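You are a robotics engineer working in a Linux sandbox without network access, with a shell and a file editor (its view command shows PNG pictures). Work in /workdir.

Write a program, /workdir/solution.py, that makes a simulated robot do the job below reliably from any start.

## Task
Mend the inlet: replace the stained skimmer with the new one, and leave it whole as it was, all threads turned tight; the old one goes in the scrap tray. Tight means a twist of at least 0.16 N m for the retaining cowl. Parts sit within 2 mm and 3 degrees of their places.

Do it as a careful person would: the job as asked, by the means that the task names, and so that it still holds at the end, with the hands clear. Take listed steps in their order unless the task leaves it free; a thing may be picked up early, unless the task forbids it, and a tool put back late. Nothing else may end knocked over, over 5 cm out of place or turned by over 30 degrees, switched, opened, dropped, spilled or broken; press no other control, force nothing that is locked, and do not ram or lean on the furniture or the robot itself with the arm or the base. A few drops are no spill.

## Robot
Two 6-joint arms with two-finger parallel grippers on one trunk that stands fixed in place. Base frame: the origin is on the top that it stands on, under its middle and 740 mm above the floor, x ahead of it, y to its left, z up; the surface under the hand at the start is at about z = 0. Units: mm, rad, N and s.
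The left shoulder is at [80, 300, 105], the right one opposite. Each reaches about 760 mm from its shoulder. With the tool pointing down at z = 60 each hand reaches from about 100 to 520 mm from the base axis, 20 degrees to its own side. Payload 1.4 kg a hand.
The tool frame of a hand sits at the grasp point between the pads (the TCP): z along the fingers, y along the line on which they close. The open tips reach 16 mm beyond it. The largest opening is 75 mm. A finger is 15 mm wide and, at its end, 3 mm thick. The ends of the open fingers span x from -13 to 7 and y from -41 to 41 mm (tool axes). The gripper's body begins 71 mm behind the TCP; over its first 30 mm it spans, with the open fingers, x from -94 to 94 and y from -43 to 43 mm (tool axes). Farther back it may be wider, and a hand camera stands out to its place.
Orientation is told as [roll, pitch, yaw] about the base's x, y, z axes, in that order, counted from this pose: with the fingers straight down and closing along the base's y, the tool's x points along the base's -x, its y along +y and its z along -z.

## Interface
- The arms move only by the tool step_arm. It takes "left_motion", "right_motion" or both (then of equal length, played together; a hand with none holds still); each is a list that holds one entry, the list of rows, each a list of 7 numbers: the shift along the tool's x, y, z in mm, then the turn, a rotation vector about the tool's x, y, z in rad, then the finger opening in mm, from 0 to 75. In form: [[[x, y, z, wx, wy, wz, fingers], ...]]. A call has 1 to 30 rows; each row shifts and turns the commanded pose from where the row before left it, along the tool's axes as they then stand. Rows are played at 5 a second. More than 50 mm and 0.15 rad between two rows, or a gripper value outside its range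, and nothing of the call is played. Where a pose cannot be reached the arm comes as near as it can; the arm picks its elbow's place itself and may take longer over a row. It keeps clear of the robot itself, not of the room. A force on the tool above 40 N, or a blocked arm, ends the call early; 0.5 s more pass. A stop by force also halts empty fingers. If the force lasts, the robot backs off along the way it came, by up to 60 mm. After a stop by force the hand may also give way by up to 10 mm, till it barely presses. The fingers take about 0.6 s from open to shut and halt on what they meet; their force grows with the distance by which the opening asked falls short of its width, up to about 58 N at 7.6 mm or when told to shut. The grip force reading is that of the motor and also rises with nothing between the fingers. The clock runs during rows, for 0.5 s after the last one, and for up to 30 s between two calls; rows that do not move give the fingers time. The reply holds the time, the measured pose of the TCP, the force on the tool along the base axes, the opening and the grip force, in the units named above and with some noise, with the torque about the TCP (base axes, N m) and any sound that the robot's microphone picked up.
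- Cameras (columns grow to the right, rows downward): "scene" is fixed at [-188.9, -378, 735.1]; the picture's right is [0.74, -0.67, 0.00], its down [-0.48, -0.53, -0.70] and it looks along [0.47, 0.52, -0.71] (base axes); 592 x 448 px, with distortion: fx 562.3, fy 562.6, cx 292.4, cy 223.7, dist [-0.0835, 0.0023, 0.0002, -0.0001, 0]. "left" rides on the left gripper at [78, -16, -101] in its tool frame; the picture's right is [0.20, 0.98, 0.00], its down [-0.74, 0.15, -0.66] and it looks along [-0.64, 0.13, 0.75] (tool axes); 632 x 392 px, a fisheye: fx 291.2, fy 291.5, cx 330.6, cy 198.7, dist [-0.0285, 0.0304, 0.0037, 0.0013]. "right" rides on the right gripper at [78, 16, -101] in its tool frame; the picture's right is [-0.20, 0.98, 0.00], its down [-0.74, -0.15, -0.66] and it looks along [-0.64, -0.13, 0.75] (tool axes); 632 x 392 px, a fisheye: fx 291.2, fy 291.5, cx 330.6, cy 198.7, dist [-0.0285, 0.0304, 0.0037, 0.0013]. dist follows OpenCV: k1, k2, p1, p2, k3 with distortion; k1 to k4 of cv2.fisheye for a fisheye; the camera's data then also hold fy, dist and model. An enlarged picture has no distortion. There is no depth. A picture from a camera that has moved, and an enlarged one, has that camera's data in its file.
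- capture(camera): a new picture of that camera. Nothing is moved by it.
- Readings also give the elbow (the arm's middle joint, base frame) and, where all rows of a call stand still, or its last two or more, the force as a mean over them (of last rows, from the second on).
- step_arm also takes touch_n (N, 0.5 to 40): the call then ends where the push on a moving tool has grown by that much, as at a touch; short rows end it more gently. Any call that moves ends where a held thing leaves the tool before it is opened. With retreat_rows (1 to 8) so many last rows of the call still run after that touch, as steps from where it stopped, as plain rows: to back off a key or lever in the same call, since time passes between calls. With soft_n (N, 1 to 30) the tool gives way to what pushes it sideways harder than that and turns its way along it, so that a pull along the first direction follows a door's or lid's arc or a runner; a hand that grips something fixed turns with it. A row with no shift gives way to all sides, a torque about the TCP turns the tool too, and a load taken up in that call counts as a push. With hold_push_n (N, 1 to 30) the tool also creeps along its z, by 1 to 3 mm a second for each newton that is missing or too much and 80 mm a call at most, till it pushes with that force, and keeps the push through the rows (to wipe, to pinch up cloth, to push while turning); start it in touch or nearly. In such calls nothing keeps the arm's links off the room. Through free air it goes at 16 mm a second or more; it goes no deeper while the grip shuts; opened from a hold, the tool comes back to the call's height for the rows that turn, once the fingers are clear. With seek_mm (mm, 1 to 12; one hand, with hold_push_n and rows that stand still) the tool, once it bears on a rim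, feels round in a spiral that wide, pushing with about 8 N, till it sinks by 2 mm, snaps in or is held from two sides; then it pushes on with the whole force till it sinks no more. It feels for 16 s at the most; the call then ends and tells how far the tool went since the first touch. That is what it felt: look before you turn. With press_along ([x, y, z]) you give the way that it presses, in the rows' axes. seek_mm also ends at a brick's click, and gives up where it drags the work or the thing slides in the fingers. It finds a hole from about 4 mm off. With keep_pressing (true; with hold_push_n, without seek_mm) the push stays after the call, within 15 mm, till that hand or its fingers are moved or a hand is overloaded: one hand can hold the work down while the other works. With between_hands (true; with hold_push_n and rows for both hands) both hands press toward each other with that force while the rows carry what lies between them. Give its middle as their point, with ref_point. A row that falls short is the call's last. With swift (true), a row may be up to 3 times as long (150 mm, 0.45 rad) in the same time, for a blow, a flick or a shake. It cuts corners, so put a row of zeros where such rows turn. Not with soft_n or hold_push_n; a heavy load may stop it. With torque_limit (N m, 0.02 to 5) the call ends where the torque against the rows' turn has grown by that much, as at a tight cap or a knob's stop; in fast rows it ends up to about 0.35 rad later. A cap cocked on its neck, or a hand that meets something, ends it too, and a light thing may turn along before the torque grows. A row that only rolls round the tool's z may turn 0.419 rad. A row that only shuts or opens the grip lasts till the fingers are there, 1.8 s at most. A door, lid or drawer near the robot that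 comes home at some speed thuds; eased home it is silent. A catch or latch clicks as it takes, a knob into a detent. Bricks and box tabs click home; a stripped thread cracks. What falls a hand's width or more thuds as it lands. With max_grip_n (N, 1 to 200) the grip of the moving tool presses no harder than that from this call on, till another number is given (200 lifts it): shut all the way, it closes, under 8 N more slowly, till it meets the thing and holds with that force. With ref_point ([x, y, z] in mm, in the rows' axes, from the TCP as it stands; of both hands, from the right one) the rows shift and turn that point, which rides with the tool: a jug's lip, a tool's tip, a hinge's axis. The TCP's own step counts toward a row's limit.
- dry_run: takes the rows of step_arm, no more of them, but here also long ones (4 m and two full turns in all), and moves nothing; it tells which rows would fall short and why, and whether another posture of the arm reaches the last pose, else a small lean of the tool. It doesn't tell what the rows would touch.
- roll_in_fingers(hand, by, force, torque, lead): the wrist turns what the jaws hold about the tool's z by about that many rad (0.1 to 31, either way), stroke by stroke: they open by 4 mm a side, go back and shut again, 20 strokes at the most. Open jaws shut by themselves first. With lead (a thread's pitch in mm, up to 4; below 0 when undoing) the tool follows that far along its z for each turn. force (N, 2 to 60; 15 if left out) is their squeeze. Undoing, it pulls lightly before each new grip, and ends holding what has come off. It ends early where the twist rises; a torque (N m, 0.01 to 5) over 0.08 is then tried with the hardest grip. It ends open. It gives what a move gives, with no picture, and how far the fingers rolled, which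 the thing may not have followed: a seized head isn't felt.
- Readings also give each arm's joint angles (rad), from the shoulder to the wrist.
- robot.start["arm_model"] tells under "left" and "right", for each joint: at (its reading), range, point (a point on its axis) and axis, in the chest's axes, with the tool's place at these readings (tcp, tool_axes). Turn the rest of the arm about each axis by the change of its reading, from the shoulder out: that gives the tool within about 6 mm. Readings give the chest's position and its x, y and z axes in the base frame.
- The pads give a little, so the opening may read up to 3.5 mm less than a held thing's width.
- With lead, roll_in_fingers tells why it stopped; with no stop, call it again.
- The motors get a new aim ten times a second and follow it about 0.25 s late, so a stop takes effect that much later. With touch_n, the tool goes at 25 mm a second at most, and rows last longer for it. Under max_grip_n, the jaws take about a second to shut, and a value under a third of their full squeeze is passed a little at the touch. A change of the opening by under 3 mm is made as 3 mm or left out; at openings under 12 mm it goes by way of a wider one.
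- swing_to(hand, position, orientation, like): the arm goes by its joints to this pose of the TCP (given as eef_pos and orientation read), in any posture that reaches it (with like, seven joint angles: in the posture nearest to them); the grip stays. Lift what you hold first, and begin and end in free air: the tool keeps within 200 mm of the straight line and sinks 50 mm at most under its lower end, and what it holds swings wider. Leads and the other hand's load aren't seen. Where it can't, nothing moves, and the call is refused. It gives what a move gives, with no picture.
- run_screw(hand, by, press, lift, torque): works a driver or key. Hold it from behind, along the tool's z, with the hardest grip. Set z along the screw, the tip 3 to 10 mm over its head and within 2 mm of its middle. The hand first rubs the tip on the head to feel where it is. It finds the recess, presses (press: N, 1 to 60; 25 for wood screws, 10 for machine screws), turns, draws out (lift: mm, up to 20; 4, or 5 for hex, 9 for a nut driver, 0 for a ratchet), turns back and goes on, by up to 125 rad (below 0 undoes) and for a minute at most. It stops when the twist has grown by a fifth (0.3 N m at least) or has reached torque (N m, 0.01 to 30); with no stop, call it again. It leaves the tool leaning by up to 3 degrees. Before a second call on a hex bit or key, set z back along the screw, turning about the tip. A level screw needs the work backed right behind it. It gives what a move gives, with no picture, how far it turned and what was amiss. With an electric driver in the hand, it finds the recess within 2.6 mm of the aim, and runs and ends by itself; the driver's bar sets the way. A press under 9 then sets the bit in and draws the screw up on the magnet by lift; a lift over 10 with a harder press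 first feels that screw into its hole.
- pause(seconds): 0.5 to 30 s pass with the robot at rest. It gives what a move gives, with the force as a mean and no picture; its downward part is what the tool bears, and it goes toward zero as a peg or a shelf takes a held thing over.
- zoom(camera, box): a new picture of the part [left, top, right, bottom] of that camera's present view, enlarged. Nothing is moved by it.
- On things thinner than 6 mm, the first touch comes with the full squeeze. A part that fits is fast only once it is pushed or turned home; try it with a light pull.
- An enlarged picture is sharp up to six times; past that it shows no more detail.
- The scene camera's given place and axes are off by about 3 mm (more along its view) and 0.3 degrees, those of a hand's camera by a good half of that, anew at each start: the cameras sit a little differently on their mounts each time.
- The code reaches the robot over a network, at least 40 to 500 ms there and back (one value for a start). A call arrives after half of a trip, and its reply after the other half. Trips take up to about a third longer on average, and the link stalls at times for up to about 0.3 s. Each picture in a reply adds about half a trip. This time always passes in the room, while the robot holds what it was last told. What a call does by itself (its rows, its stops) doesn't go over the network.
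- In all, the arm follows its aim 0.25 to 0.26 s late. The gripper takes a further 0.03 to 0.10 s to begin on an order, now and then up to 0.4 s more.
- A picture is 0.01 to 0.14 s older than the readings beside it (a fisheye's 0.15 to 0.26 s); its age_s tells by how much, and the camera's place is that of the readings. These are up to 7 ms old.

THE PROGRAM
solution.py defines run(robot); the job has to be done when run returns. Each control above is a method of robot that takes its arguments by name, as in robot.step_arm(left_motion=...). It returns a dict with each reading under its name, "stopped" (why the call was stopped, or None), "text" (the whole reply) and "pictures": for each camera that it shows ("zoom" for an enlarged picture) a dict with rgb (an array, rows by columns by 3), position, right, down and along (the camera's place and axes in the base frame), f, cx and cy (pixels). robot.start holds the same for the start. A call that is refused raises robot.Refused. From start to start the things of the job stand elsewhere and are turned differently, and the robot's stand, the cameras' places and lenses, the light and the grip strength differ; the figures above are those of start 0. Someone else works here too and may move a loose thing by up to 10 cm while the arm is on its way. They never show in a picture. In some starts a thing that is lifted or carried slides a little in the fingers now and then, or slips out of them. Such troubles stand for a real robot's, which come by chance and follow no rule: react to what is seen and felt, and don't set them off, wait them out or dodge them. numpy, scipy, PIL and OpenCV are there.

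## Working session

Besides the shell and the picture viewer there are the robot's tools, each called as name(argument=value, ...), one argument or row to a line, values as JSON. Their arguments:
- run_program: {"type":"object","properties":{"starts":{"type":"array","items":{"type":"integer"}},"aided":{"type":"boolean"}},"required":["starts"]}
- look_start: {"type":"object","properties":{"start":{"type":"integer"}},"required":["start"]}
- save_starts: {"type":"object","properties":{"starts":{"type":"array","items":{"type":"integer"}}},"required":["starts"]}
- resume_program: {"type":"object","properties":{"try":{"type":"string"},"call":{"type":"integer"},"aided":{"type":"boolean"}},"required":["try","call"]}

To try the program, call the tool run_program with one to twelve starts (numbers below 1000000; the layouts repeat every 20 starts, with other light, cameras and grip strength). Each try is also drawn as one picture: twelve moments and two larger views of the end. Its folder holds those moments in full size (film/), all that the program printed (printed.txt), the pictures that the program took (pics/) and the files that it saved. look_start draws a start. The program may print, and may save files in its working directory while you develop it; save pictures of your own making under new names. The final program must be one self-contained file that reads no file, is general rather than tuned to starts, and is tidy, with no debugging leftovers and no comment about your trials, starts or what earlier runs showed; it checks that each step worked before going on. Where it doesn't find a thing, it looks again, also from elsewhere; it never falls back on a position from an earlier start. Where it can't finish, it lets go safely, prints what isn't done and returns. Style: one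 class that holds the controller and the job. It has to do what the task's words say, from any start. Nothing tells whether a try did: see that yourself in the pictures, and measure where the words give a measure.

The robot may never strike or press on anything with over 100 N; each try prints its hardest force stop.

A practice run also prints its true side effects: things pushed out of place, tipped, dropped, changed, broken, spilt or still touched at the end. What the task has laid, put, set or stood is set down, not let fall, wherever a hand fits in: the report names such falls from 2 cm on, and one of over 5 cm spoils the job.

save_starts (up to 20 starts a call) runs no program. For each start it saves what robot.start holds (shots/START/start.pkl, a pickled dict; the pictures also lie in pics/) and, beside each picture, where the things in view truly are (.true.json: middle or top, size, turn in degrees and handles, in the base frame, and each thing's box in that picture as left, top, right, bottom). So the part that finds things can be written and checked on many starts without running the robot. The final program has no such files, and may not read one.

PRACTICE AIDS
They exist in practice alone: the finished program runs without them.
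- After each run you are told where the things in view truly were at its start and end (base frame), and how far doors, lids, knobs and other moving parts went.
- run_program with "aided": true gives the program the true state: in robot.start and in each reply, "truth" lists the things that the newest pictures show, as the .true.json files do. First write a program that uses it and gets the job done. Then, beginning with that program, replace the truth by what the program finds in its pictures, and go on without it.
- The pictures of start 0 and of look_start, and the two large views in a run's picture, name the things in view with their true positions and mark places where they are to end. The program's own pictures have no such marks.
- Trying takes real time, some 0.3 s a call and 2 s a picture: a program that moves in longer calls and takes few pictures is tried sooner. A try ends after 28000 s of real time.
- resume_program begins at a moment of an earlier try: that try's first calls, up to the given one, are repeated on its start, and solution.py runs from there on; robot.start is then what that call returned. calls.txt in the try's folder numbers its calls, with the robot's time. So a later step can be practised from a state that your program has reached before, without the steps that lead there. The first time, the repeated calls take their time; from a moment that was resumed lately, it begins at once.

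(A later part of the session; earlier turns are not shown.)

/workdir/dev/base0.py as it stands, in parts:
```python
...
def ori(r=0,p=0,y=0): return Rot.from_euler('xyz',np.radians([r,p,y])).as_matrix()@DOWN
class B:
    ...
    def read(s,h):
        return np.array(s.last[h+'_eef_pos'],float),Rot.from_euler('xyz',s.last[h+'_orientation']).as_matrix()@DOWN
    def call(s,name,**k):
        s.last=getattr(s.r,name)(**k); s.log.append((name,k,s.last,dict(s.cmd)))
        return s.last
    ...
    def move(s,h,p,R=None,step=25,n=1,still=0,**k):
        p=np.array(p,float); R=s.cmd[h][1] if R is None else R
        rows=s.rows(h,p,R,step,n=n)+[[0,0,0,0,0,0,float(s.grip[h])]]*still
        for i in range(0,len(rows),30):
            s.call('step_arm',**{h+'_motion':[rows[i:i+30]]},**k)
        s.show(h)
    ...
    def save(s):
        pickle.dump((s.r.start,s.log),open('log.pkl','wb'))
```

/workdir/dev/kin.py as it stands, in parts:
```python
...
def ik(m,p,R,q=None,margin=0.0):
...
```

```bash
cd /workdir; head -c 6000 runs/003_start0/printed.txt; ls runs/003_start0 runs/003_start0/pics; cat > dev/mont.py <<'E'
import sys, numpy as np
from PIL import Image, ImageDraw
def mont(fs,out,cols=3,size=(632,392)):
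    ims=[]
    for f in fs:
        if isinstance(f,str):
            im=Image.open(f).convert('RGB'); name=f.split('/')[-1]
        else: im=Image.fromarray(f); name=''
        k=min(size[0]/im.width,size[1]/im.height)
        im=im.resize((int(im.width*k),int(im.height*k)),Image.LANCZOS); c=Image.new('RGB',size); c.paste(im,(0,0))
        ImageDraw.Draw(c).text((3,3),name,fill=(255,255,0)); ims.append(np.array(c))
    while len(ims)%cols: ims.append(np.zeros_like(ims[0]))
    Image.fromarray(np.vstack([np.hstack(ims[i:i+cols]) for i in range(0,len(ims),cols)])).save(out)
if __name__=='__main__':
    mont(sys.argv[2:],'/workdir/pics/m.png',int(sys.argv[1]))
E
python3 dev/mont.py 3 $(ls runs/003_start0/pics/*.png | tail -8)
```

```text
#1 t=1.6 left cmd [280. 290. 135.] err [ 0.5 -0.1 -0.5] [-0.17  0.    0.  ] F [0.8, 0.0, 0.6] [0.02, 0.02, -0.02] w 75.0 0.1  []
clock: 1.6
left_eef_pos: [280.5, 289.9, 134.5]
left_orientation: [-0.003, 0.0, 0.0]
left_force: [0.8, 0.0, 0.6]
left_torque: [0.02, 0.02, -0.02]
left_width: 75.0
left_grip_force: 0.1
left_joint angles: [0.035, -0.028, 0.0, 1.817, 1.354, 1.567, 0.035]
left_elbow: [72.0, 300.2, 368.9]
right_eef_pos: [397.6, -298.1, 131.1]
right_orientation: [0.002, 0.002, -0.003]
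right_force: [0.5, 0.1, -0.2]
right_torque: [0.01, 0.04, 0.0]
right_width: 75.0
right_grip_force: 0.0
right_joint angles: [0.003, 0.435, 0.0, 1.271, 1.438, 1.569, 0.007]
right_elbow: [191.1, -299.9, 345.1]
left joints allow a turn about the tool's z of: [2.269, -2.094]
chest position: [-0.1, -0.2, 104.9]
chest axes: [[1.0, 0.0, 0.0], [0.0, 1.0, 0.0], [0.0, 0.0, 1.0]]
dict_keys(['stopped', 'text', 'clock', 'left_eef_pos', 'left_orientation', 'left_force', 'left_torque', 'left_width', 'left_grip_force', 'left_joint angles', 'left_elbow', 'right_eef_pos', 'right_orientation', 'right_force', 'right_torque', 'right_width', 'right_grip_force', 'right_joint angles', 'right_elbow', "left joints allow a turn about the tool's z of", 'chest position', 'chest axes', 'truth', 'pictures'])
#2 t=2.6 left cmd [280. 290. 135.] err [ 0.2  0.  -0.5] [-0.17  0.06  0.  ] F [-0.4, -0.1, 0.0] [-0.02, -0.02, -0.02] w 75.0 0.0  []
#3 t=3.4 left cmd [280. 290. 135.] err [ 0.2  0.  -0.5] [-0.17  0.06  0.  ] F [-0.8, 0.8, 0.5] [0.0, 0.01, -0.05] w 75.0 0.0  []
#4 t=4.2 left cmd [280. 290. 135.] err [ 0.2  0.  -0.5] [-0.17  0.06  0.  ] F [0.8, -0.3, -0.6] [0.0, -0.01, 0.01] w 75.0 0.1  []
#5 t=5.0 left cmd [280. 290. 136.] err [ 0.3  0.2 -0.7] [-0.17  0.   -0.11] F [0.9, 0.2, -0.2] [0.02, 0.0, 0.0] w 75.0 0.1  []
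#6 t=5.8 left cmd [280. 290. 137.] err [ 0.6  0.  -0.6] [-0.17  0.   -0.11] F [-0.5, -0.4, -1.3] [0.01, 0.01, 0.02] w 75.0 0.1  []
#7 t=6.6 left cmd [280. 290. 138.] err [0.9 0.1 0. ] [-0.17 -0.11 -0.11] F [-0.9, -0.8, -0.5] [-0.01, -0.02, 0.01] w 75.0 0.0  []
#8 t=7.4 left cmd [280. 290. 139.] err [ 0.7 -0.1 -0.2] [-0.17 -0.11 -0.11] F [-1.1, -0.1, -1.5] [-0.01, -0.02, 0.01] w 75.0 0.0  []
#9 t=8.2 left cmd [280. 290. 140.] err [ 0.4 -0.3  0.1] [-0.17  0.   -0.11] F [-0.2, 0.4, -0.7] [-0.04, 0.0, 0.0] w 75.0 0.0  []
#10 t=9.0 left cmd [280. 290. 141.] err [ 0.7 -0.1 -0.3] [-0.17 -0.11 -0.11] F [-0.6, 0.1, -0.9] [0.0, -0.04, -0.01] w 75.0 0.1  []
#11 t=9.8 left cmd [280. 290. 142.] err [ 0.3 -0.4 -0.3] [-0.17  0.   -0.11] F [0.0, 0.3, -0.1] [0.0, -0.02, -0.02] w 75.0 0.1  []
#12 t=10.7 left cmd [281. 290. 142.] err [-0.6 -0.2 -0.4] [-0.17  0.   -0.11] F [-0.3, 0.3, 0.5] [0.0, 0.0, -0.01] w 75.0 0.1  []
#13 t=11.4 left cmd [282. 290. 142.] err [-0.4 -0.2 -0.2] [-0.17  0.    0.  ] F [-0.6, 0.1, -0.6] [0.0, 0.0, -0.04] w 75.0 0.0  []
#14 t=12.3 left cmd [283. 290. 142.] err [-0.3 -0.1 -0.1] [-0.17  0.    0.  ] F [-0.6, -0.5, -0.9] [-0.02, 0.01, 0.03] w 75.0 0.0  []
#15 t=13.1 left cmd [284. 290. 142.] err [ 0.1  0.  -0.2] [-0.17  0.    0.  ] F [-1.5, -0.2, -0.9] [-0.01, -0.03, 0.02] w 75.0 0.1  []
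#16 t=13.9 left cmd [285. 290. 142.] err [ 0.4 -0.1 -0.3] [-0.17  0.    0.  ] F [-1.3, -0.2, -1.2] [-0.01, 0.0, 0.03] w 75.0 0.2  []
#17 t=14.8 left cmd [286. 290. 142.] err [ 0.8  0.  -0.1] [-0.17  0.    0.  ] F [-0.6, 0.1, -1.4] [0.0, -0.02, 0.0] w 75.0 0.1  []
#18 t=15.6 left cmd [287. 290. 142.] err [-0.2  0.  -0.1] [-0.17  0.    0.  ] F [-0.6, 1.1, -0.8] [0.0, 0.01, -0.01] w 75.0 0.0  []
#19 t=16.4 left cmd [287. 289. 142.] err [ 0.2  0.3 -0.3] [-0.17  0.06 -0.11] F [-1.1, -0.4, 0.5] [0.01, 0.0, 0.02] w 75.0 0.0  []
#20 t=17.2 left cmd [287. 288. 142.] err [0.3 0.4 0.2] [-0.29  0.   -0.17] F [-0.4, -0.4, -0.3] [0.0, 0.0, 0.0] w 75.0 0.3  []
#21 t=18.0 left cmd [287. 287. 142.] err [0.1 1.  0.1] [-0.29  0.   -0.17] F [0.3, 0.8, -0.4] [0.01, -0.04, -0.02] w 75.0 0.1  []
#22 t=18.8 left cmd [287. 286. 142.] err [0.3 0.6 0.2] [-0.29  0.   -0.17] F [0.0, -0.1, 0.8] [0.0, 0.04, -0.01] w 75.0 0.0  []
#23 t=19.6 left cmd [287. 285. 142.] err [0.3 0.5 0.3] [-0.29  0.   -0.17] F [-0.3, 0.5, -0.4] [0.0, 0.0, -0.03] w 75.0 0.1  []
#24 t=20.4 left cmd [287. 284. 142.] err [0.2 0.3 0.1] [-0.29  0.   -0.11] F [-0.5, 0.4, 0.0] [0.0, 0.02, -0.02] w 75.0 0.0  []
#25 t=21.2 left cmd [287. 283. 142.] err [ 0.1  0.2 -0.1] [-0.29  0.   -0.11] F [-0.1, 0.7, 0.2] [0.01, 0.0, -0.01] w 75.0 0.0  []
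#26 t=23.4 left cmd [260. 100. 140.] err [-0.8  0.1  1.2] [-0.14 -0.21 -0.32] F [-0.3, -0.4, -0.8] [0.0, 0.0, 0.03] w 75.0 0.1  []
taken
#28 t=25.2 left cmd [290. -10. 140.] err [-1.  -1.1  1.2] [-0.35 -0.2  -0.32] F [-1.5, 1.8, -0.9] [0.01, 0.0, 0.04] w 75.0 0.1  []
2.73 times; it has an f, cx and cy of its own
#32 t=27.2 left cmd [290. -10. 135.] err [0.3 0.5 0.9] [-0.4  -0.12  0.4 ] F [0.4, -0.4, 0.2] [0.02, 0.02, 0.02] w 75.0 0.1  []
#34 t=28.4 left cmd [290. -10. 135.] err [ 0.2  0.7 -0.1] [-0.6   0.01 40.72] F [-0.4, 1.1, -1.6] [0.0, -0.02, -0.01] w 75.0 0.0  []
#36 t=29.9 left cmd [290. -10. 135.] err [-1.   2.2 -3.4] [-0.68  0.14 71.98] F [1.9, -1.4, 0.8] [0.01, 0.01, 0.01] w 75.0 0.1  []
[{'name': 'new skimmer', 'centre': [265.0, 184.0, 15.0], 'size': [38.0, 38.0, 22.0], 'yaw': -12.0, 'tilt': 0, 'foot_top_z': [4.0, 26.0]}, {'name': 'gas cone', 'centre': [290.0, -10.0, 95.0], 'size': [38.0, 38.0, 29.0], 'yaw': -90.0, 'tilt': 0, 'foot_top_z': [80.0, 109.0]}, {'name': 'retaining cowl', 'centre': [290.0, -10.0, 64.0], 'size': [54.0, 54.0, 57.0], 'yaw': -90.0, 'tilt': 0, 'foot_top_z': [36.0, 93.0]}, {'name': 'scrap tray', 'top': [274.0, -166.0, 4.0], 'size': [120.0, 100.0], 'yaw': -98.0}, {'name': 'inlet block', 'centre': [290.0, -10.0, 24.0], 'size': [100.0, 100.0, 48.0], 'yaw': -90.0, 'tilt': 0, 'foot_top_z': [0.0, 48.0]}, {'name': 'scrap tray', 'centre': [274.0, -166.0, 8.0], 'size': [130.0, 110.0, 16.0], 'yaw': -98.0, 'tilt': 0, 'foot_top_z': [0.0, 16.0]}, {'name': 'spares tray', 'centre': [260.0, 166.0, 8.0], 'size': [130.0, 110.0, 16.0], 'yaw': -81.0runs/003_start0:
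calls.txt
film
film.png
log.pkl
pics
printed.txt
solution.py

runs/003_start0/pics:
000_left.json
000_left.png
000_right.json
000_right.png
000_scene.json
000_scene.png
031_left.json
031_left.png
033_left.json
033_left.png
034_scene.json
034_scene.png
035_zoom.json
035_zoom.png
037_left.json
037_left.png
039_left.json
039_left.png
041_left.json
041_left.png
042_scene.json
042_scene.png
```

View /workdir/pics/m.png

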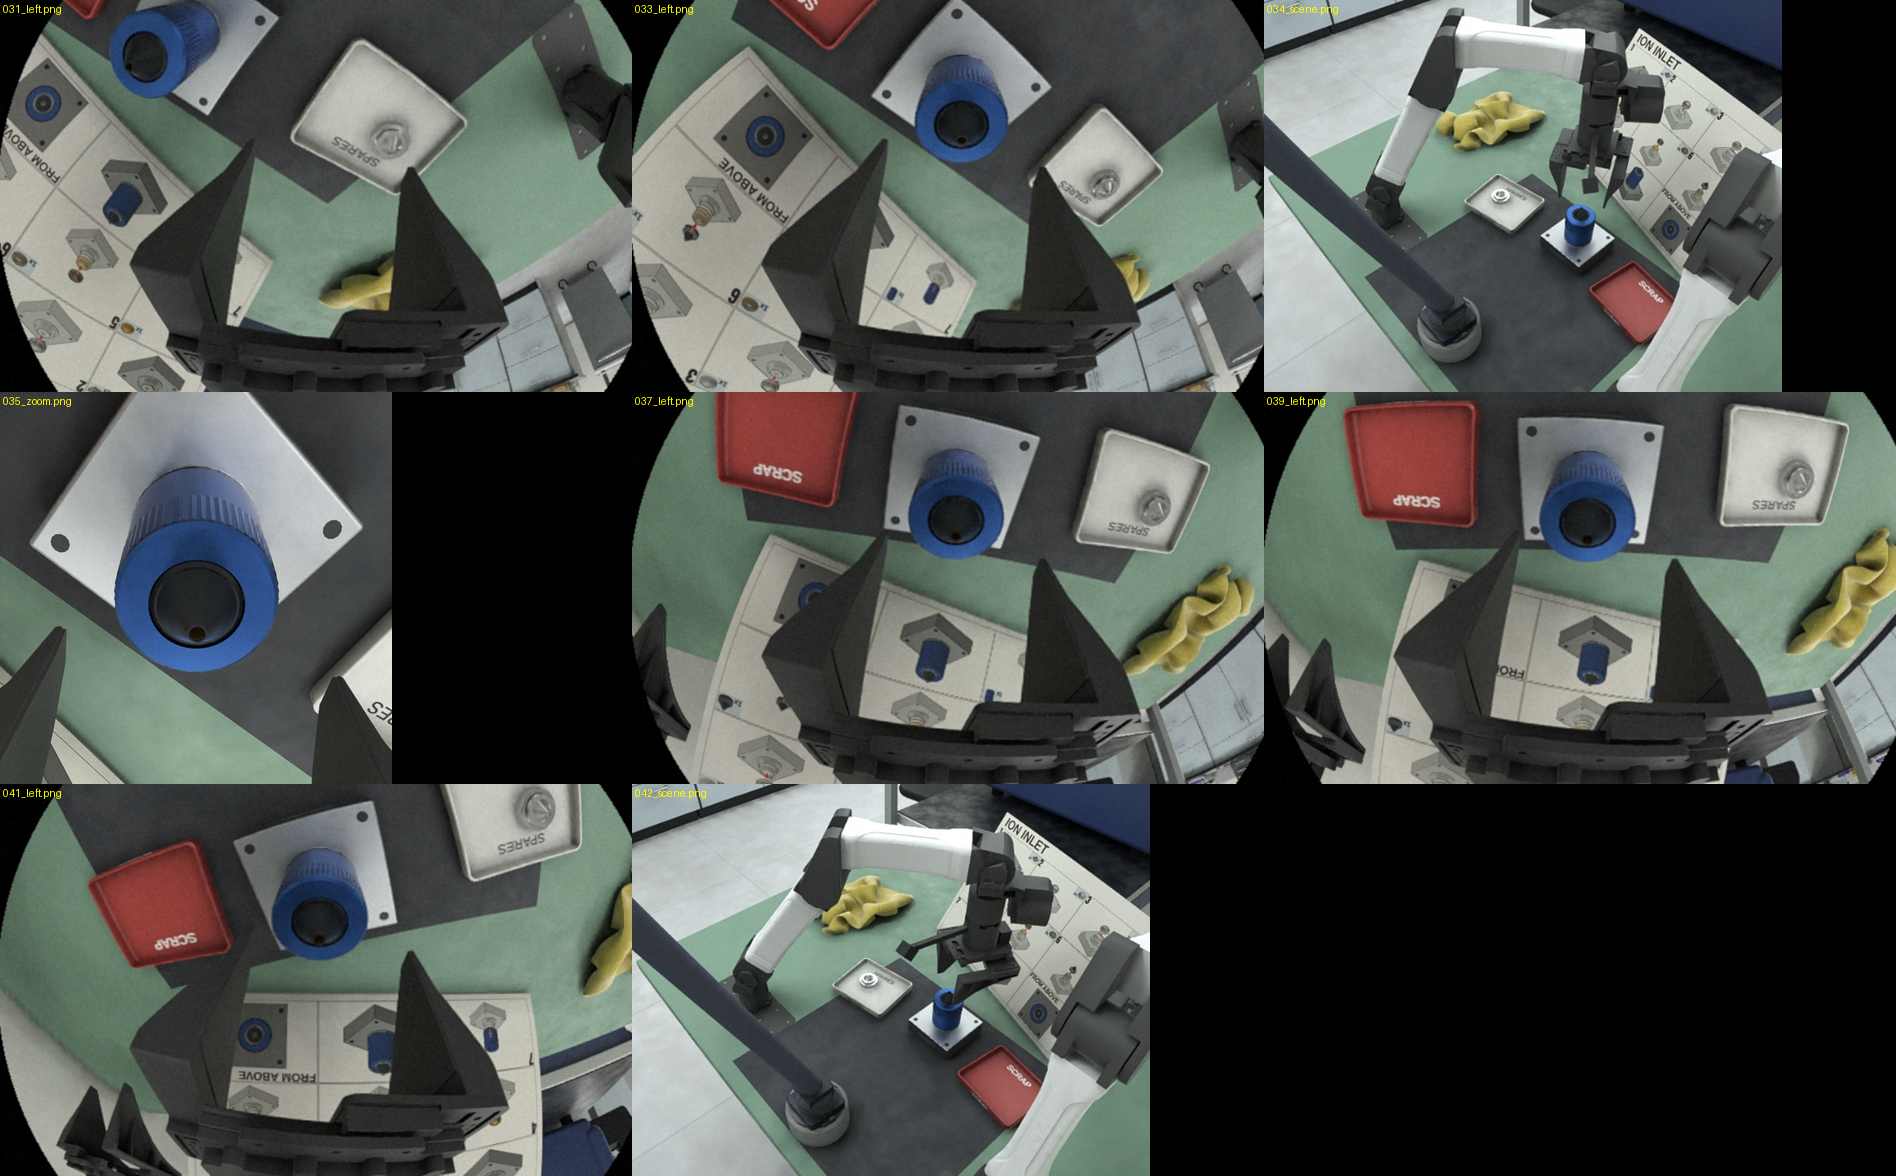

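```bash
cd /workdir; python3 - <<'E'
import pickle
st,log=pickle.load(open('runs/003_start0/log.pkl','rb'))
for i in (27,31,33,35):
    n,k,r,c=log[i]
    print(i,n,'\n'.join(l for l in r['text'].split('\n') if not l.startswith(('right','chest'))))
    print()
E
cat runs/003_start0/calls.txt | tail -14 | cut -c1-200
```

```text
27 step_arm clock: 25.2
left_eef_pos: [289.0, -11.1, 141.2]
left_orientation: [-0.007, 0.0, 0.518]
left_force: [-1.5, 1.8, -0.9]
left_torque: [0.01, 0.0, 0.04]
left_width: 75.0
left_grip_force: 0.1
left_joint angles: [0.824, 0.489, 0.0, 1.15, 1.496, 1.569, 1.342]
left_elbow: [158.1, 193.9, 338.1]
left joints allow a turn about the tool's z of: [0.349, -0.698]

31 step_arm clock: 27.2
left_eef_pos: [290.3, -9.5, 135.9]
left_orientation: [-0.007, -0.002, 0.007]
left_force: [0.4, -0.4, 0.2]
left_torque: [0.02, 0.02, 0.02]
left_width: 75.0
left_grip_force: 0.1
left_joint angles: [0.845, 0.579, 0.0, 1.03, 1.525, 1.567, 0.85]
left_elbow: [169.0, 176.9, 326.1]
left joints allow a turn about the tool's z of: [0.0, -1.222]

33 step_arm clock: 28.4
left_eef_pos: [290.2, -9.3, 134.9]
left_orientation: [-0.009, -0.005, -0.162]
left_force: [-0.4, 1.1, -1.6]
left_torque: [0.0, -0.02, -0.01]
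left_width: 75.0
left_grip_force: 0.0
left_joint angles: [0.857, 0.602, 0.0, 1.0, 1.532, 1.567, 0.695]
left_elbow: [170.8, 172.1, 323.0]
left hand out of reach, approached as far as the arm can: row 2 (row 2: joint 4 at its end (1 is at the shoulder); short by 2.0 mm and 0.052 rad)
left joints allow a turn about the tool's z of: [0.175, -1.396]

35 step_arm clock: 29.9
left_eef_pos: [289.0, -7.8, 131.6]
left_orientation: [-0.007, -0.009, -0.489]
left_force: [1.9, -1.4, 0.8]
left_torque: [0.01, 0.01, 0.01]
left_width: 75.0
left_grip_force: 0.1
left_joint angles: [0.885, 0.625, 0.0, 0.974, 1.531, 1.567, 0.398]
left_elbow: [169.9, 165.0, 319.0]
left hand out of reach, approached as far as the arm can: row 4 (row 4: joint 4 at its end (1 is at the shoulder); short by 2.0 mm and 0.105 rad)
left joints allow a turn about the tool's z of: [2.443, -1.571]

25 21.2 s step_arm
26 23.4 s step_arm
27 23.5 s capture
28 25.2 s step_arm
29 25.3 s capture
30 25.4 s capture
31 25.6 s zoom
32 27.2 s step_arm
33 27.4 s capture
34 28.4 s step_arm
35 28.5 s capture
36 29.9 s step_arm
37 30.0 s capture
38 30.2 s capture
```

```bash
cd /workdir/dev; cat > vis0.py <<'E'
import numpy as np, cv2, json, pickle
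from PIL import Image
from scipy.spatial.transform import Rotation as Rot
from scipy.ndimage import map_coordinates, gaussian_filter
from scipy.optimize import least_squares
np.set_printoptions(precision=2,suppress=True,linewidth=200)
def load(f):
    p=json.load(open(f.replace('.png','.json'))); p['rgb']=np.array(Image.open(f).convert('RGB')); return p
def campose(p):
    R=np.array([p['right'],p['down'],p['along']],float).T
    u,s,v=np.linalg.svd(R); return np.array(p['position'],float),u@v
def proj(p,X,pose=None):
    c,R=campose(p) if pose is None else pose
    Y=(np.atleast_2d(X)-c)@R
    m=p.get('model'); f=p['f']; fy=p.get('fy',f)
    if m=='fisheye':
        r=np.hypot(Y[:,0],Y[:,1])+1e-9; t=np.arctan2(r,Y[:,2]); k=p['dist']
        d=t*(1+k[0]*t**2+k[1]*t**4+k[2]*t**6+k[3]*t**8); x=Y[:,0]/r*d; y=Y[:,1]/r*d
    else:
        x=Y[:,0]/Y[:,2]; y=Y[:,1]/Y[:,2]
        if m=='radial':
            k1,k2,p1,p2,k3=p['dist']; r2=x*x+y*y; g=1+k1*r2+k2*r2**2+k3*r2**3
            x,y=x*g+2*p1*x*y+p2*(r2+2*x*x), y*g+p1*(r2+2*y*y)+2*p2*x*y
    return np.c_[p['cx']+f*x,p['cy']+fy*y]
def circle(c,r,n=72):
    a=np.linspace(0,2*np.pi,n); return np.array(c)+r*np.c_[np.cos(a),np.sin(a),0*a]
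def draw(p,curves,pose=None,k=2,col=(255,0,0),im=None):
    im=cv2.resize(p['rgb'],None,fx=k,fy=k,interpolation=cv2.INTER_CUBIC) if im is None else im
    for c in curves:
        u=(proj(p,c,pose)+0.5)*k-0.5
        cv2.polylines(im,[np.round(u*16).astype(np.int32)],False,col,1,cv2.LINE_AA,4)
    return im
def blobs(p,amin=15,amax=900):
    g=cv2.cvtColor(p['rgb'],cv2.COLOR_RGB2GRAY); out=[]
    bg=cv2.morphologyEx(g,cv2.MORPH_CLOSE,np.ones((31,31),np.uint8)).astype(float)
    m=(g<0.6*bg).astype(np.uint8)
    n,l,st,ce=cv2.connectedComponentsWithStats(m)
    for i in range(1,n):
        if amin<st[i,4]<amax and st[i,4]>0.65*st[i,2]*st[i,3]: out.append((*ce[i],st[i,4]))
    return np.array(out)
E
python3 - <<'E'
from vis0 import *
p=load('../runs/002_start17/pics/011_zoom.png'); print({k:v for k,v in p.items() if k!='rgb'})
print(blobs(p))
B=np.array([290,90,0])
for z in (30,):
    print(proj(p,[B+[sx*40,sy*40,z] for sx in(-1,1) for sy in (-1,1)]))
    print(proj(p,[B+[sx*50,sy*50,z] for sx in(-1,1) for sy in (-1,1)]))
    print(proj(p,[B+[-50,sy*50,0] for sy in (-1,1)]))
    print(proj(p,[B+[0,0,109],B+[0,0,93]]))
for f in ['031_left','033_left','035_zoom','037_left','039_left','041_left']:
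    p=load(f'../runs/003_start0/pics/{f}.png'); B=np.array([290,-10,0])
    u=proj(p,[B+[sx*40,sy*40,30] for sx in(-1,1) for sy in (-1,1)]); b=blobs(p)
    print(f,p['rgb'].shape)
    for x in u:
        d=np.hypot(*(b[:,:2]-x).T); print('  ',x,b[d.argmin()],b[d.argmin(),:2]-x)
E
```

```text
{'position': [-104.5, -38.3, 940.5], 'right': [0.14, -0.9902, 0.0], 'down': [-0.9186, -0.1299, -0.3732], 'along': [0.3695, 0.0522, -0.9277], 'f': 3160.8, 'cx': 506.7, 'cy': 358.5, 'age_s': 0.078}
[[180.5   99.97 411.  ]
 [264.8  120.26 205.  ]
 [426.58 131.08 410.  ]
 [134.8  327.37 444.  ]
 [388.04 360.44 457.  ]]
[[384.75 367.14]
 [130.95 333.74]
 [423.37 136.87]
 [176.81 105.4 ]]
[[411.75 401.12]
 [ 93.34 359.06]
 [458.89 112.96]
 [151.79  73.9 ]]
[[414.38 435.19]
 [104.73 394.11]]
[[260.97 123.32]
 [264.85 147.14]]
031_left (392, 632, 3)
   [179.77 -28.02] [259.55  20.09  78.  ] [79.78 48.11]
   [264.95  29.24] [259.55  20.09  78.  ] [-5.39 -9.15]
   [136.61  59.01] [202.71 101.09  45.  ] [66.1  42.08]
   [209.85 108.11] [202.71 101.09  45.  ] [-7.14 -7.02]
033_left (392, 632, 3)
   [326.46  24.34] [324.45  13.47  83.  ] [ -2.02 -10.87]
   [404.34  94.85] [403.32  86.85  60.  ] [-1.02 -8.  ]
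   [259.72 102.54] [254.23  93.82  62.  ] [-5.49 -8.72]
   [335.46 157.74] [329.13 140.09  53.  ] [ -6.32 -17.64]
035_zoom (632, 632, 3)
   [305.27   3.16] [410.42   4.44 136.  ] [105.15   1.28]
   [534.39 244.84] [535.38 221.27 708.  ] [  0.99 -23.57]
   [112.27 269.86] [ 96.56 243.14 682.  ] [-15.71 -26.72]
   [331.53 436.49] [317.5  390.35 515.  ] [-14.03 -46.14]
037_left (392, 632, 3)
   [285.6   36.16] [278.29  28.26  87.  ] [-7.31 -7.89]
   [396.69  60.11] [392.19  53.48  79.  ] [-4.5  -6.63]
   [271.51 133.13] [262.87 127.83  54.  ] [-8.64 -5.3 ]
   [367.1 150.6] [323.27 144.23  75.  ] [-43.83  -6.37]
039_left (392, 632, 3)
   [275.53  45.28] [267.17  38.69  84.  ] [-8.36 -6.59]
   [390.27  50.44] [384.68  44.4   82.  ] [-5.59 -6.04]
   [279.56 141.89] [270.71 137.98  52.  ] [-8.84 -3.91]
   [377.13 145.88] [371.26 141.5   38.  ] [-5.87 -4.38]
041_left (392, 632, 3)
   [258.64  68.38] [249.22  64.7   76.  ] [-9.41 -3.68]
   [368.74  36.26] [361.9   32.12  90.  ] [-6.84 -4.14]
   [295.79 156.5 ] [280.63 226.    19.  ] [-15.16  69.5 ]
   [391.09 133.97] [383.57 131.5   54.  ] [-7.52 -2.47]
```

```bash
cd /workdir/dev; cat > cal1.py <<'E'
from kin import *
import numpy as np
exec(open('base0.py').read())
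M=pickle.load(open('../shots/0/start.pkl','rb'))['arm_model']
rng=np.random.default_rng(0)
out={}
for h,sg in(('left',1),('right',-1)):
    P=[]
    while len(P)<16:
        y=sg*rng.uniform(-110,55); r,pt=rng.uniform(-10,10,2)
        R=ori(r,pt,y)
        d=rng.uniform(-50,50,2)
        z=rng.uniform(135,160)
        # keep the block in view
        c=np.array([290,-10,0.])+[*d,z]+R[:,0]*25
        q,e=ik(M[h],c,R,margin=0.06)
        if e<0.5: P.append([*np.round(c),round(r),round(pt),round(y)])
    P.sort(key=lambda x:-sg*x[5]); out[h]=[[float(v) for v in x] for x in P]
print(out)
open('../solution.py','w').write(open('base0.py').read()+f'''
P={out}
def run(robot):
    b=B(robot)
    for h,sg in(('left',1),('right',-1)):
        b.move(h,[280,sg*290,135],ori(0,-8,0))
        b.move(h,[260,sg*100,150],ori(0,-8,sg*30))
        for x in P[h]:
            b.move(h,x[:3],ori(*x[3:]),still=2)
            if 'out of reach' in b.last['text']: print('short'); b.cmd[h]=b.read(h)
            b.call('capture',camera=h)
        b.move(h,[230,sg*120,150],ori(0,-8,0))
        b.move(h,[280,sg*290,135],ori(0,-8,0))
    b.save()
''')
E
python3 cal1.py
```

```text
{'left': [[283.0, 6.0, 139.0, -3.0, 1.0, 48.0], [229.0, -40.0, 149.0, -7.0, 7.0, 46.0], [249.0, -16.0, 146.0, -5.0, -8.0, 37.0], [286.0, -2.0, 136.0, -5.0, -7.0, 32.0], [236.0, 13.0, 151.0, -9.0, 5.0, 31.0], [223.0, 18.0, 140.0, 0.0, 9.0, 15.0], [287.0, -9.0, 140.0, -2.0, -7.0, 4.0], [217.0, 23.0, 154.0, -5.0, -9.0, -5.0], [223.0, -6.0, 145.0, -8.0, -2.0, -16.0], [314.0, 24.0, 152.0, 2.0, -8.0, -40.0], [280.0, -13.0, 148.0, -6.0, -8.0, -43.0], [304.0, -2.0, 152.0, 8.0, -9.0, -43.0], [240.0, 29.0, 147.0, -2.0, -9.0, -61.0], [245.0, 27.0, 157.0, 9.0, -3.0, -77.0], [267.0, 52.0, 139.0, 7.0, 6.0, -96.0], [249.0, 36.0, 136.0, 5.0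, 2.0, -103.0]], 'right': [[314.0, 23.0, 146.0, 7.0, 6.0, -52.0], [265.0, 35.0, 151.0, 6.0, -2.0, -31.0], [309.0, 34.0, 141.0, 5.0, 4.0, -28.0], [243.0, -42.0, 135.0, 2.0, 0.0, -26.0], [272.0, -50.0, 150.0, 1.0, -6.0, -20.0], [223.0, -32.0, 150.0, 3.0, 2.0, -8.0], [252.0, 1.0, 151.0, 7.0, 4.0, -7.0], [283.0, -22.0, 140.0, -3.0, -6.0, -5.0], [278.0, -18.0, 147.0, 5.0, -8.0, -1.0], [264.0, -44.0, 139.0, 7.0, 0.0, 22.0], [237.0, 24.0, 135.0, -1.0, -9.0, 24.0], [225.0, -16.0, 137.0, 6.0, -6.0, 27.0], [238.0, -46.0, 149.0, 5.0, 0.0, 37.0], [308.0, 18.0, 138.0, 7.0, -8.0, 39.0], [315.0, -24.0, 143.0, -10.0, -1.0, 86.0], [341.0, -58.0, 154.0, -10.0, -4.0, 94.0]]}
```

run_program(
  starts=[0,4],
)

```text
start 0: the program ran to its end; ended at 78 s after 72 calls; force stops 0; side effects: none; picture: runs/004_start0/film.png
truly, at the start (base frame, mm): new skimmer middle [265.0, 184.0, 15.0], turned -12.0 degrees; gas cone middle [290.0, -10.0, 95.0], turned -90.0 degrees; retaining cowl middle [290.0, -10.0, 64.0], turned -90.0 degrees; scrap tray top [274.0, -166.0, 4.0], turned -98.0 degrees; yellow duster middle [408.0, 396.0, 17.0], its own corners [[301.0, 466.0, 1.0], [304.0, 364.0, 1.0], [497.0, 387.0, 1.0], [448.0, 505.0, 1.0]], 33% lying open; scrap tray middle [274.0, -166.0, 8.0], turned -98.0 degrees; spares tray middle [260.0, 166.0, 8.0], turned -81.0 degrees; ion inlet leaflet middle [533.0, -14.0, 133.0], turned -107.0 degrees; inlet block middle [290.0, -10.0, 24.0], turned -90.0 degrees
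truly, at the end (base frame, mm): new skimmer middle [265.0, 184.0, 15.0], turned -12.0 degrees; gas cone middle [290.0, -10.0, 95.0], turned -90.0 degrees; retaining cowl middle [290.0, -10.0, 64.0], turned -90.0 degrees; scrap tray top [274.0, -166.0, 4.0], turned -98.0 degrees; spares tray middle [260.0, 166.0, 8.0], turned -81.0 degrees; scrap tray middle [274.0, -166.0, 8.0], turned -98.0 degrees; yellow duster middle [408.0, 396.0, 17.0], its own corners [[301.0, 466.0, 1.0], [304.0, 364.0, 1.0], [497.0, 387.0, 1.0], [448.0, 505.0, 1.0]], 33% lying open; inlet block middle [290.0, -10.0, 24.0], turned -90.0 degrees; ion inlet leaflet middle [533.0, -14.0, 133.0], turned -107.0 degrees
0.] err [-1.3 -0.5 -0.3] [0.13 0.23 0.21] F [-0.3, -1.1, -1.7] [0.02, -0.02, 0.01] w 75.0 0.1  []
#39 t=44.6 right cmd [314.  23. 146.] err [-0.7 -0.6  0. ] [-0.19 -0.28  0.08] F [0.0, 0.3, 0.2] [0.02, -0.01, -0.01] w 75.0 0.1  []
#41 t=46.5 right cmd [265.  35. 151.] err [-0.1  0.1 -0.3] [ 0.32  0.27 -0.11] F [0.0, 0.4, 0.5] [0.0, -0.02, -0.01] w 75.0 0.0  []
#43 t=48.2 right cmd [309.  34. 141.] err [ 0.6 -0.7 -0.5] [ 0.09 -0.29 -0.15] F [-1.1, -1.8, -2.0] [-0.03, -0.01, -0.04] w 75.0 0.2  []
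#45 t=50.4 right cmd [243. -42. 135.] err [-0.4  0.6 -0.6] [-0.05  0.15  0.16] F [0.2, 0.8, 0.8] [0.0, 0.04, 0.01] w 75.0 0.1  []
#47 t=51.9 right cmd [272. -50. 150.] err [-0.2  1.3 -0.1] [0.22 0.02 0.02] F [-0.7, -0.5, -1.3] [0.03, 0.0, -0.02] w 75.0 0.0  []
#49 t=53.7 right cmd [223. -32. 150.] err [ 0.8 -0.3 -0.7] [-0.08  0.02 -0.08] F [1.1, 0.7, 0.3] [-0.01, -0.02, 0.01] w 75.0 0.1  []
#51 t=55.4 right cmd [252.   1. 151.] err [-0.3  0.1 -0.6] [-0.33 -0.29 -0.08] F [0.2, -1.3, 0.5] [0.01, -0.01, 0.0] w 75.0 0.1  []
#53 t=57.3 right cmd [283. -22. 140.] err [-0.2  0.2 -0.5] [ 0.43  0.06 -0.06] F [-0.8, -0.3, -0.6] [0.04, 0.01, -0.05] w 75.0 0.1  []
#55 t=58.9 right cmd [278. -18. 147.] err [-0.5  0.  -0.9] [-0.07  0.32  0.19] F [0.8, 1.9, 0.2] [-0.02, -0.02, -0.02] w 75.0 0.1  []
#57 t=60.9 right cmd [264. -44. 139.] err [ 0.1  0.  -0.1] [ 0.05 -0.29  0.23] F [0.1, 0.3, -0.6] [-0.01, 0.02, -0.01] w 75.0 0.0  []
#59 t=62.6 right cmd [237.  24. 135.] err [-0.2  0.9  0.4] [ 0.4  -0.13  0.17] F [0.1, -0.4, -0.5] [0.02, -0.01, -0.02] w 75.0 0.1  []
#61 t=64.2 right cmd [225. -16. 137.] err [-1.  -0.7 -0.2] [-0.36 -0.14 -0.17] F [0.5, 0.6, -0.4] [0.01, 0.03, 0.03] w 75.0 0.0  []
#63 t=65.7 right cmd [238. -46. 149.] err [0.1 0.2 0. ] [ 0.14 -0.4  -0.1 ] F [-0.6, -0.7, -0.8] [0.01, -0.01, -0.01] w 75.0 0.1  []
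#65 t=67.7 right cmd [308.  18. 138.] err [-0.9 -0.2 -0.7] [-0.15 -0.   -0.23] F [-0.4, -0.5, -1.5] [0.0, -0.01, -0.02] w 75.0 0.1  []
#67 t=70.4 right cmd [315. -24. 143.] err [-0.9  0.1 -1.4] [-0.06  0.38 -0.16] F [0.3, 0.3, 1.3] [0.0, -0.01, 0.0] w 75.0 0.1  []
#69 t=72.0 right cmd [341. -58. 154.] err [-0.1 -1.4 -0.5] [-0.5  -0.06 -0.38] F [0.8, 1.0, 0.9] [-0.04, -0.03, -0.01] w 75.0 0.0  []
#71 t=75.8 right cmd [ 230. -120.  150.] err [ 0.5  0.4 -0.7] [-0.11  0.09  0.27] F [0.4, 1.1, -0.1] [0.02, 0.0, 0.02] w 75.0 0.1  []
#72 t=78.0 right cmd [ 280. -290.  135.] err [-1.8 -0.5 -0.4] [-0.17  0.21 -0.02] F [-0.2, 0.3, -0.7] [-0.03, 0.04, -0.02] w 75.0 0.1  []

start 4: the program ran to its end; ended at 82 s after 72 calls; force stops 0; side effects: none; picture: runs/004_start4/film.png
truly, at the start (base frame, mm): new skimmer middle [255.0, 168.0, 15.0], turned 124.0 degrees; gas cone middle [290.0, -10.0, 95.0], turned -90.0 degrees; retaining cowl middle [290.0, -10.0, 64.0], turned -90.0 degrees; scrap tray top [331.0, -199.0, 4.0], turned -111.0 degrees; yellow duster middle [408.0, 396.0, 17.0], its own corners [[301.0, 466.0, 1.0], [304.0, 364.0, 1.0], [497.0, 387.0, 1.0], [448.0, 505.0, 1.0]], 33% lying open; scrap tray middle [331.0, -199.0, 8.0], turned -111.0 degrees; spares tray middle [280.0, 154.0, 8.0], turned -88.0 degrees; ion inlet leaflet middle [548.0, 65.0, 133.0], turned -81.0 degrees; inlet block middle [290.0, -10.0, 24.0], turned -90.0 degrees
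truly, at the end (base frame, mm): new skimmer middle [255.0, 168.0, 15.0], turned 124.0 degrees; gas cone middle [290.0, -10.0, 95.0], turned -90.0 degrees; retaining cowl middle [290.0, -10.0, 64.0], turned -90.0 degrees; scrap tray top [331.0, -199.0, 4.0], turned -111.0 degrees; scrap tray middle [331.0, -199.0, 8.0], turned -111.0 degrees; spares tray middle [280.0, 154.0, 8.0], turned -88.0 degrees; yellow duster middle [408.0, 396.0, 17.0], its own corners [[301.0, 466.0, 1.0], [304.0, 364.0, 1.0], [497.0, 387.0, 1.0], [448.0, 505.0, 1.0]], 33% lying open; inlet block middle [290.0, -10.0, 24.0], turned -90.0 degrees; ion inlet leaflet middle [548.0, 65.0, 133.0], turned -81.0 degrees
00.  150.] err [-1.8 -1.8 -1. ] [0.16 0.28 0.38] F [-0.9, -1.3, -1.6] [-0.02, 0.01, 0.03] w 75.0 0.0  []
#39 t=47.0 right cmd [314.  23. 146.] err [-2.7 -1.4 -0.7] [-0.17 -0.12  0.43] F [0.1, 0.1, 0.1] [0.01, 0.01, 0.0] w 75.0 0.1  []
#41 t=49.0 right cmd [265.  35. 151.] err [-2.3  1.2 -0.9] [ 0.31  0.14 -0.22] F [-0.1, 0.0, 1.4] [-0.01, 0.0, -0.02] w 75.0 0.0  []
#43 t=50.8 right cmd [309.  34. 141.] err [-1.1 -0.1 -1.4] [ 0.09 -0.29 -0.2 ] F [-0.3, -0.8, -0.4] [-0.01, 0.01, -0.01] w 75.0 0.1  []
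#45 t=53.0 right cmd [243. -42. 135.] err [ 0.7 -0.1 -0.4] [ 0.23  0.2  -0.18] F [1.5, 0.5, 0.5] [0.0, -0.04, 0.02] w 75.0 0.0  []
#47 t=54.7 right cmd [272. -50. 150.] err [-0.5  0.8 -0.4] [0.46 0.18 0.04] F [0.1, -1.4, -0.2] [0.02, 0.03, -0.05] w 75.0 0.1  []
#49 t=56.6 right cmd [223. -32. 150.] err [ 0.7 -0.9 -0.9] [-0.11 -0.21 -0.08] F [1.6, 0.4, -0.1] [0.01, -0.04, -0.01] w 75.0 0.0  []
#51 t=58.3 right cmd [252.   1. 151.] err [ 0.2 -0.5 -0.9] [-0.16 -0.32 -0.21] F [-0.6, -1.3, 0.2] [-0.02, 0.03, -0.02] w 75.0 0.2  []
#53 t=60.2 right cmd [283. -22. 140.] err [ 0.1 -0.5  0.4] [ 0.48  0.06 -0.16] F [-0.1, 0.1, 0.1] [-0.02, 0.01, 0.01] w 75.0 0.0  []
#55 t=61.9 right cmd [278. -18. 147.] err [-0.1 -1.4 -0.8] [-0.19 -0.02 -0.23] F [1.5, 1.6, 0.6] [-0.01, 0.01, -0.02] w 75.0 0.0  []
#57 t=64.0 right cmd [264. -44. 139.] err [-0.6  0.6 -0.8] [-0.12 -0.05 -0.11] F [0.0, 0.7, 1.0] [-0.03, 0.03, 0.0] w 75.0 0.0  []
#59 t=65.9 right cmd [237.  24. 135.] err [-1.6  0.4  0.1] [0.28 0.13 0.23] F [-0.7, -1.5, -0.8] [0.05, 0.0, -0.02] w 75.0 0.0  []
#61 t=67.6 right cmd [225. -16. 137.] err [-0.8 -0.9 -0.1] [-0.23 -0.26 -0.16] F [0.1, 0.8, -0.7] [-0.01, -0.03, -0.03] w 75.0 0.1  []
#63 t=69.3 right cmd [238. -46. 149.] err [-0.5 -1.7  0.1] [-0.09 -0.28 -0.27] F [-0.9, 0.1, -0.2] [-0.03, -0.01, -0.02] w 75.0 0.0  []
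#65 t=71.3 right cmd [308.  18. 138.] err [ 0.8 -2.2 -1. ] [ 0.04 -0.07 -0.21] F [0.3, 0.3, 0.0] [-0.05, 0.0, 0.02] w 75.0 0.0  []
#67 t=74.2 right cmd [315. -24. 143.] err [-0.7 -0.3 -0.9] [ 0.18  0.48 -0.1 ] F [1.0, 0.7, 0.8] [-0.01, 0.03, -0.02] w 75.0 0.1  []
#69 t=75.9 right cmd [341. -58. 154.] err [-0.3 -0.4 -0.4] [-0.33 -0.11 -0.21] F [-0.1, -0.4, 1.4] [-0.02, 0.04, 0.01] w 75.0 0.1  []
#71 t=79.6 right cmd [ 230. -120.  150.] err [ 0.5  0.6 -0.9] [ 0.11 -0.14  0.42] F [0.5, 0.6, 0.6] [-0.03, 0.04, 0.02] w 75.0 0.1  []
#72 t=81.8 right cmd [ 280. -290.  135.] err [-2.5 -1.3 -1.1] [0.   0.21 0.  ] F [-0.4, 0.0, 0.0] [-0.05, 0.0, -0.02] w 75.0 0.1  []
```

```bash
cd /workdir/dev; cat > cal2.py <<'E'
from vis0 import *
from kin import *
import sys
ZT=30.
def block_model(B,half=49.5,zt=ZT):
    X=[];N=[];K=[]
    for sx in(-1,1):
        for sy in(-1,1):
            a=np.linspace(0,2*np.pi,16,endpoint=False); n=np.c_[np.cos(a),np.sin(a),0*a]
            X.append(B+[40*sx,40*sy,zt]+3.6*n); N.append(n); K+= [0]*16
    t=np.linspace(-46,46,24)
    for n in([1,0,0],[-1,0,0],[0,1,0],[0,-1,0]):
        n=np.array(n,float); d=np.cross([0,0,1],n)
        X.append(B+[0,0,zt]+half*n+t[:,None]*d); N.append(np.tile(-n,(24,1))); K+=[1]*24
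    return np.vstack(X),np.vstack(N),np.array(K)
def edges(p,g,X,N,pose,L):
    u=proj(p,X,pose); T=np.cross([0,0,1],N)
    t=proj(p,X+0.2*T,pose)-u; t/=np.linalg.norm(t,axis=1)[:,None]; n=np.c_[-t[:,1],t[:,0]]
    n*=np.sign(((proj(p,X+0.2*N,pose)-u)*n).sum(1))[:,None]
    s=np.arange(-L,L+.01,0.25); P=u[:,None]+s[None,:,None]*n[:,None]
    v=map_coordinates(g,[P[...,1],P[...,0]],order=1,cval=np.nan)
    d=np.nan_to_num(np.gradient(v,axis=1)*4,nan=-1); i=d.argmax(1); ok=(i>1)&(i<len(s)-2)
    i=np.clip(i,2,len(s)-3); r=np.arange(len(X))
    w=np.clip(d-0.5*d[r,i][:,None],0,None)*(np.abs(s[None]-s[i][:,None])<2)
    off=(w*s).sum(1)/(w.sum(1)+1e-9)
    return u+off[:,None]*n,n,ok&(d[r,i]>15)
def pert(pose,x):
    c,R=pose; return c+x[:3],Rot.from_rotvec(x[3:6]).as_matrix()@R
def fit(p,B):
    g=gaussian_filter(p['rgb'][...,0].astype(float),0.7); pose=campose(p)
    X,N,K=block_model(B)
    c=pose[0]
    # visibility wrt cowl
    vis=np.ones(len(X),bool)
    for z in np.linspace(31,95,20):
        t=(z-X[:,2])/(c[2]-X[:,2]); Q=X+t[:,None]*(c-X); vis&=np.hypot(*(Q[:,:2]-B[:2]).T)>30
    X,N,K=X[vis],N[vis],K[vis]
    # coarse: shift search
    gy,gx=np.gradient(gaussian_filter(g,1.5)); u=proj(p,X,pose); n=proj(p,X+0.2*N,pose)-u; n/=np.linalg.norm(n,axis=1)[:,None]
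    best=None
    for dx in range(-30,31,2):
        for dy in range(-30,31,2):
            co=[u[:,1]+dy,u[:,0]+dx]
            sc=np.clip(map_coordinates(gx,co,order=1)*n[:,0]+map_coordinates(gy,co,order=1)*n[:,1],-10,15).sum()
            if best is None or sc>best[0]: best=(sc,dx,dy)
    x=least_squares(lambda x:np.r_[(proj(p,X,pert(pose,x))-u-best[1:]).ravel(),x[:3]],np.zeros(6)).x; pose=pert(pose,x)
    for L in(7,5,3,2.5):
        e,n,ok=edges(p,g,X,N,pose,L)
        f=lambda x:((proj(p,X[ok]+N[ok]*np.where(K[ok]==0,x[6],x[7])[:,None],pert(pose,x))-e[ok])*n[ok]).sum(1)
        r=least_squares(f,np.zeros(8),loss='soft_l1',f_scale=0.3,x_scale=[1,1,1,.01,.01,.01,1,1]); pose=pert(pose,r.x)
    J=r.jac; cov=np.linalg.pinv(J.T@J)*np.mean(r.fun**2)
    return pose,ok.sum(),np.median(np.abs(r.fun)),r.x[6:],np.sqrt(np.diag(cov))
if __name__=='__main__':
  for run in sys.argv[1:]:
    st,log=pickle.load(open(f'../runs/{run}/log.pkl','rb')); B=np.array([290,-10,0.]); out=[]
    for name,k,r,c in log:
        if name=='step_arm': last=r
        if name!='capture': continue
        h=k['camera']; p=r['pictures'][h]
        pose,n,med,g,sd=fit(p,B); c0,R0=campose(p)
        dR=pose[1]@R0.T; P=np.array(last[h+'_eef_pos']); Pt=pose[0]+dR@(P-c0)
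        print(h,n,'%.2f'%med,g,'dP',Pt-P,'dR',np.degrees(Rot.from_matrix(dR).as_rotvec()),'sd',sd[:3],np.degrees(sd[3:6]))
        out.append((h,last[h+'_joint angles'],P,last[h+'_orientation'],(c0,R0),pose,n,med,sd))
    pickle.dump((st['arm_model'],out),open(f'cal_{run}.pkl','wb'))
E
python3 cal2.py 004_start0 | cut -c1-170; python3 cal2.py 004_start4 > /dev/null
```

```text
left 101 0.12 [0.05 0.25] dP [ 1.71  1.58 -3.14] dR [ 3.56 -1.47  1.06] sd [1.49 1.38 0.77] [0.39 0.42 0.06]
left 109 0.22 [0.01 0.03] dP [ 4.74  3.44 -4.49] dR [ 2.62 -0.08  0.98] sd [1.12 1.06 1.14] [0.28 0.31 0.09]
left 118 0.25 [-0.    0.17] dP [ 4.44  2.55 -3.57] dR [ 2.57 -0.53  1.19] sd [1.02 1.08 1.09] [0.3  0.3  0.11]
left 89 0.19 [0.04 0.3 ] dP [ 3.47  2.01 -2.86] dR [ 2.91 -0.6   1.17] sd [1.77 1.99 1.07] [0.54 0.51 0.16]
left 120 0.23 [-0.    0.03] dP [ 3.08  2.17 -2.94] dR [ 2.62 -0.08  0.8 ] sd [0.96 1.29 0.69] [0.31 0.26 0.08]
left 121 0.22 [-0.02 -0.02] dP [ 5.74  3.17 -1.91] dR [ 2.01 -0.1   0.97] sd [0.75 1.1  0.57] [0.26 0.2  0.07]
left 118 0.25 [0.08 0.15] dP [ 3.38  1.54 -2.4 ] dR [ 2.59 -0.58  1.07] sd [0.87 1.24 0.62] [0.33 0.27 0.08]
left 118 0.20 [-0.12 -0.28] dP [ 4.27  4.54 -1.98] dR [ 1.32 -0.19  1.01] sd [0.75 1.13 0.98] [0.26 0.23 0.1 ]
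left 123 0.19 [-0.11 -0.22] dP [ 2.71  3.8  -2.19] dR [ 1.27 -0.43  0.75] sd [0.81 1.11 0.92] [0.26 0.25 0.09]
left 95 0.13 [ 0.03 -0.12] dP [-1.63  3.85 -2.28] dR [ 0.37 -1.77  1.11] sd [0.95 0.88 0.68] [0.25 0.26 0.06]
left 116 0.14 [ 0.07 -0.13] dP [ 0.18  5.76 -3.75] dR [ 0.45 -1.55  1.1 ] sd [0.71 0.81 0.66] [0.23 0.21 0.05]
left 85 0.15 [ 0.03 -0.14] dP [-0.92  6.33 -2.48] dR [-0.5  -2.23  0.98] sd [1.28 1.52 0.87] [0.41 0.36 0.08]
left 119 0.15 [-0.02 -0.44] dP [ 1.59  4.38 -3.5 ] dR [ 1.1  -1.14  1.19] sd [0.49 0.5  0.71] [0.15 0.14 0.06]
left 118 0.16 [-0.03 -0.31] dP [-0.22  3.46 -3.41] dR [ 0.71 -1.5   0.96] sd [0.6  0.61 0.74] [0.17 0.16 0.06]
left 120 0.19 [-0.03 -0.28] dP [-0.45  1.6  -1.36] dR [ 1.1  -1.28  0.84] sd [0.81 0.62 0.66] [0.18 0.2  0.07]
left 118 0.19 [ 0.01 -0.41] dP [ 0.34  3.56 -2.66] dR [ 1.13 -1.47  1.24] sd [0.73 0.6  0.68] [0.19 0.18 0.06]
right 125 0.14 [ 0.03 -0.07] dP [-2.74  3.39 -3.13] dR [-0.44 -3.79  1.69] sd [0.66 0.5  0.33] [0.13 0.16 0.04]
right 117 0.17 [ 0.01 -0.37] dP [-3.54  6.67 -4.77] dR [-0.66 -3.63  1.9 ] sd [0.62 0.64 0.76] [0.18 0.18 0.06]
right 116 0.09 [ 0.03 -0.14] dP [-3.39  5.   -5.01] dR [-0.71 -4.58  2.01] sd [0.64 0.54 0.47] [0.16 0.17 0.03]
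right 121 0.19 [ 0.01 -0.07] dP [ 0.07  5.45 -3.29] dR [-0.94 -2.78  1.67] sd [0.64 1.01 0.59] [0.26 0.2  0.07]
right 108 0.20 [ 0.08 -0.01] dP [-1.69  6.61 -2.03] dR [-1.1  -2.97  1.89] sd [0.72 0.99 0.47] [0.25 0.21 0.06]
right 104 0.22 [ 0.03 -0.18] dP [ 1.34  5.9  -2.89] dR [-0.43 -2.08  1.61] sd [1.11 1.62 0.75] [0.36 0.29 0.12]
right 119 0.18 [-0.04 -0.1 ] dP [-0.92  6.84 -4.91] dR [-0.63 -3.03  1.91] sd [0.8  1.11 0.71] [0.27 0.23 0.06]
right 118 0.16 [ 0.04 -0.03] dP [-0.61  7.21 -3.06] dR [-0.89 -2.65  1.89] sd [0.61 0.91 0.5 ] [0.24 0.19 0.06]
right 110 0.19 [ 0.08 -0.11] dP [-0.74  6.34 -1.84] dR [-0.87 -3.09  1.47] sd [0.69 0.93 0.44] [0.24 0.2  0.06]
right 118 0.24 [-0.02  0.25] dP [-0.05  3.92 -4.93] dR [ 0.76 -3.02  1.93] sd [0.87 1.03 0.92] [0.28 0.26 0.09]
right 123 0.21 [-0.03 -0.23] dP [-0.54  7.98 -2.62] dR [-0.26 -2.17  1.68] sd [0.65 0.99 0.83] [0.25 0.23 0.1 ]
right 111 0.21 [-0.01 -0.08] dP [ 0.48  4.77 -2.16] dR [ 0.65 -2.31  1.72] sd [0.99 1.21 1.21] [0.3  0.32 0.13]
right 119 0.21 [-0.06  0.18] dP [ 0.65  4.35 -5.02] dR [ 1.08 -2.74  1.97] sd [0.88 0.98 1.1 ] [0.26 0.25 0.1 ]
right 69 0.07 [0.07 0.49] dP [-4.09  6.25 -3.85] dR [ 0.4  -4.71  1.47] sd [0.69 0.99 0.32] [0.27 0.2  0.06]
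right 116 0.12 [0.04 0.21] dP [-0.85  7.84 -2.27] dR [ 0.23 -2.29  1.84] sd [1.18 0.78 0.46] [0.23 0.31 0.06]
right 122 0.19 [-0.    0.12] dP [-0.79  7.77 -0.7 ] dR [-0.31 -2.39  1.9 ] sd [1.26 0.86 0.81] [0.25 0.3  0.08]
```

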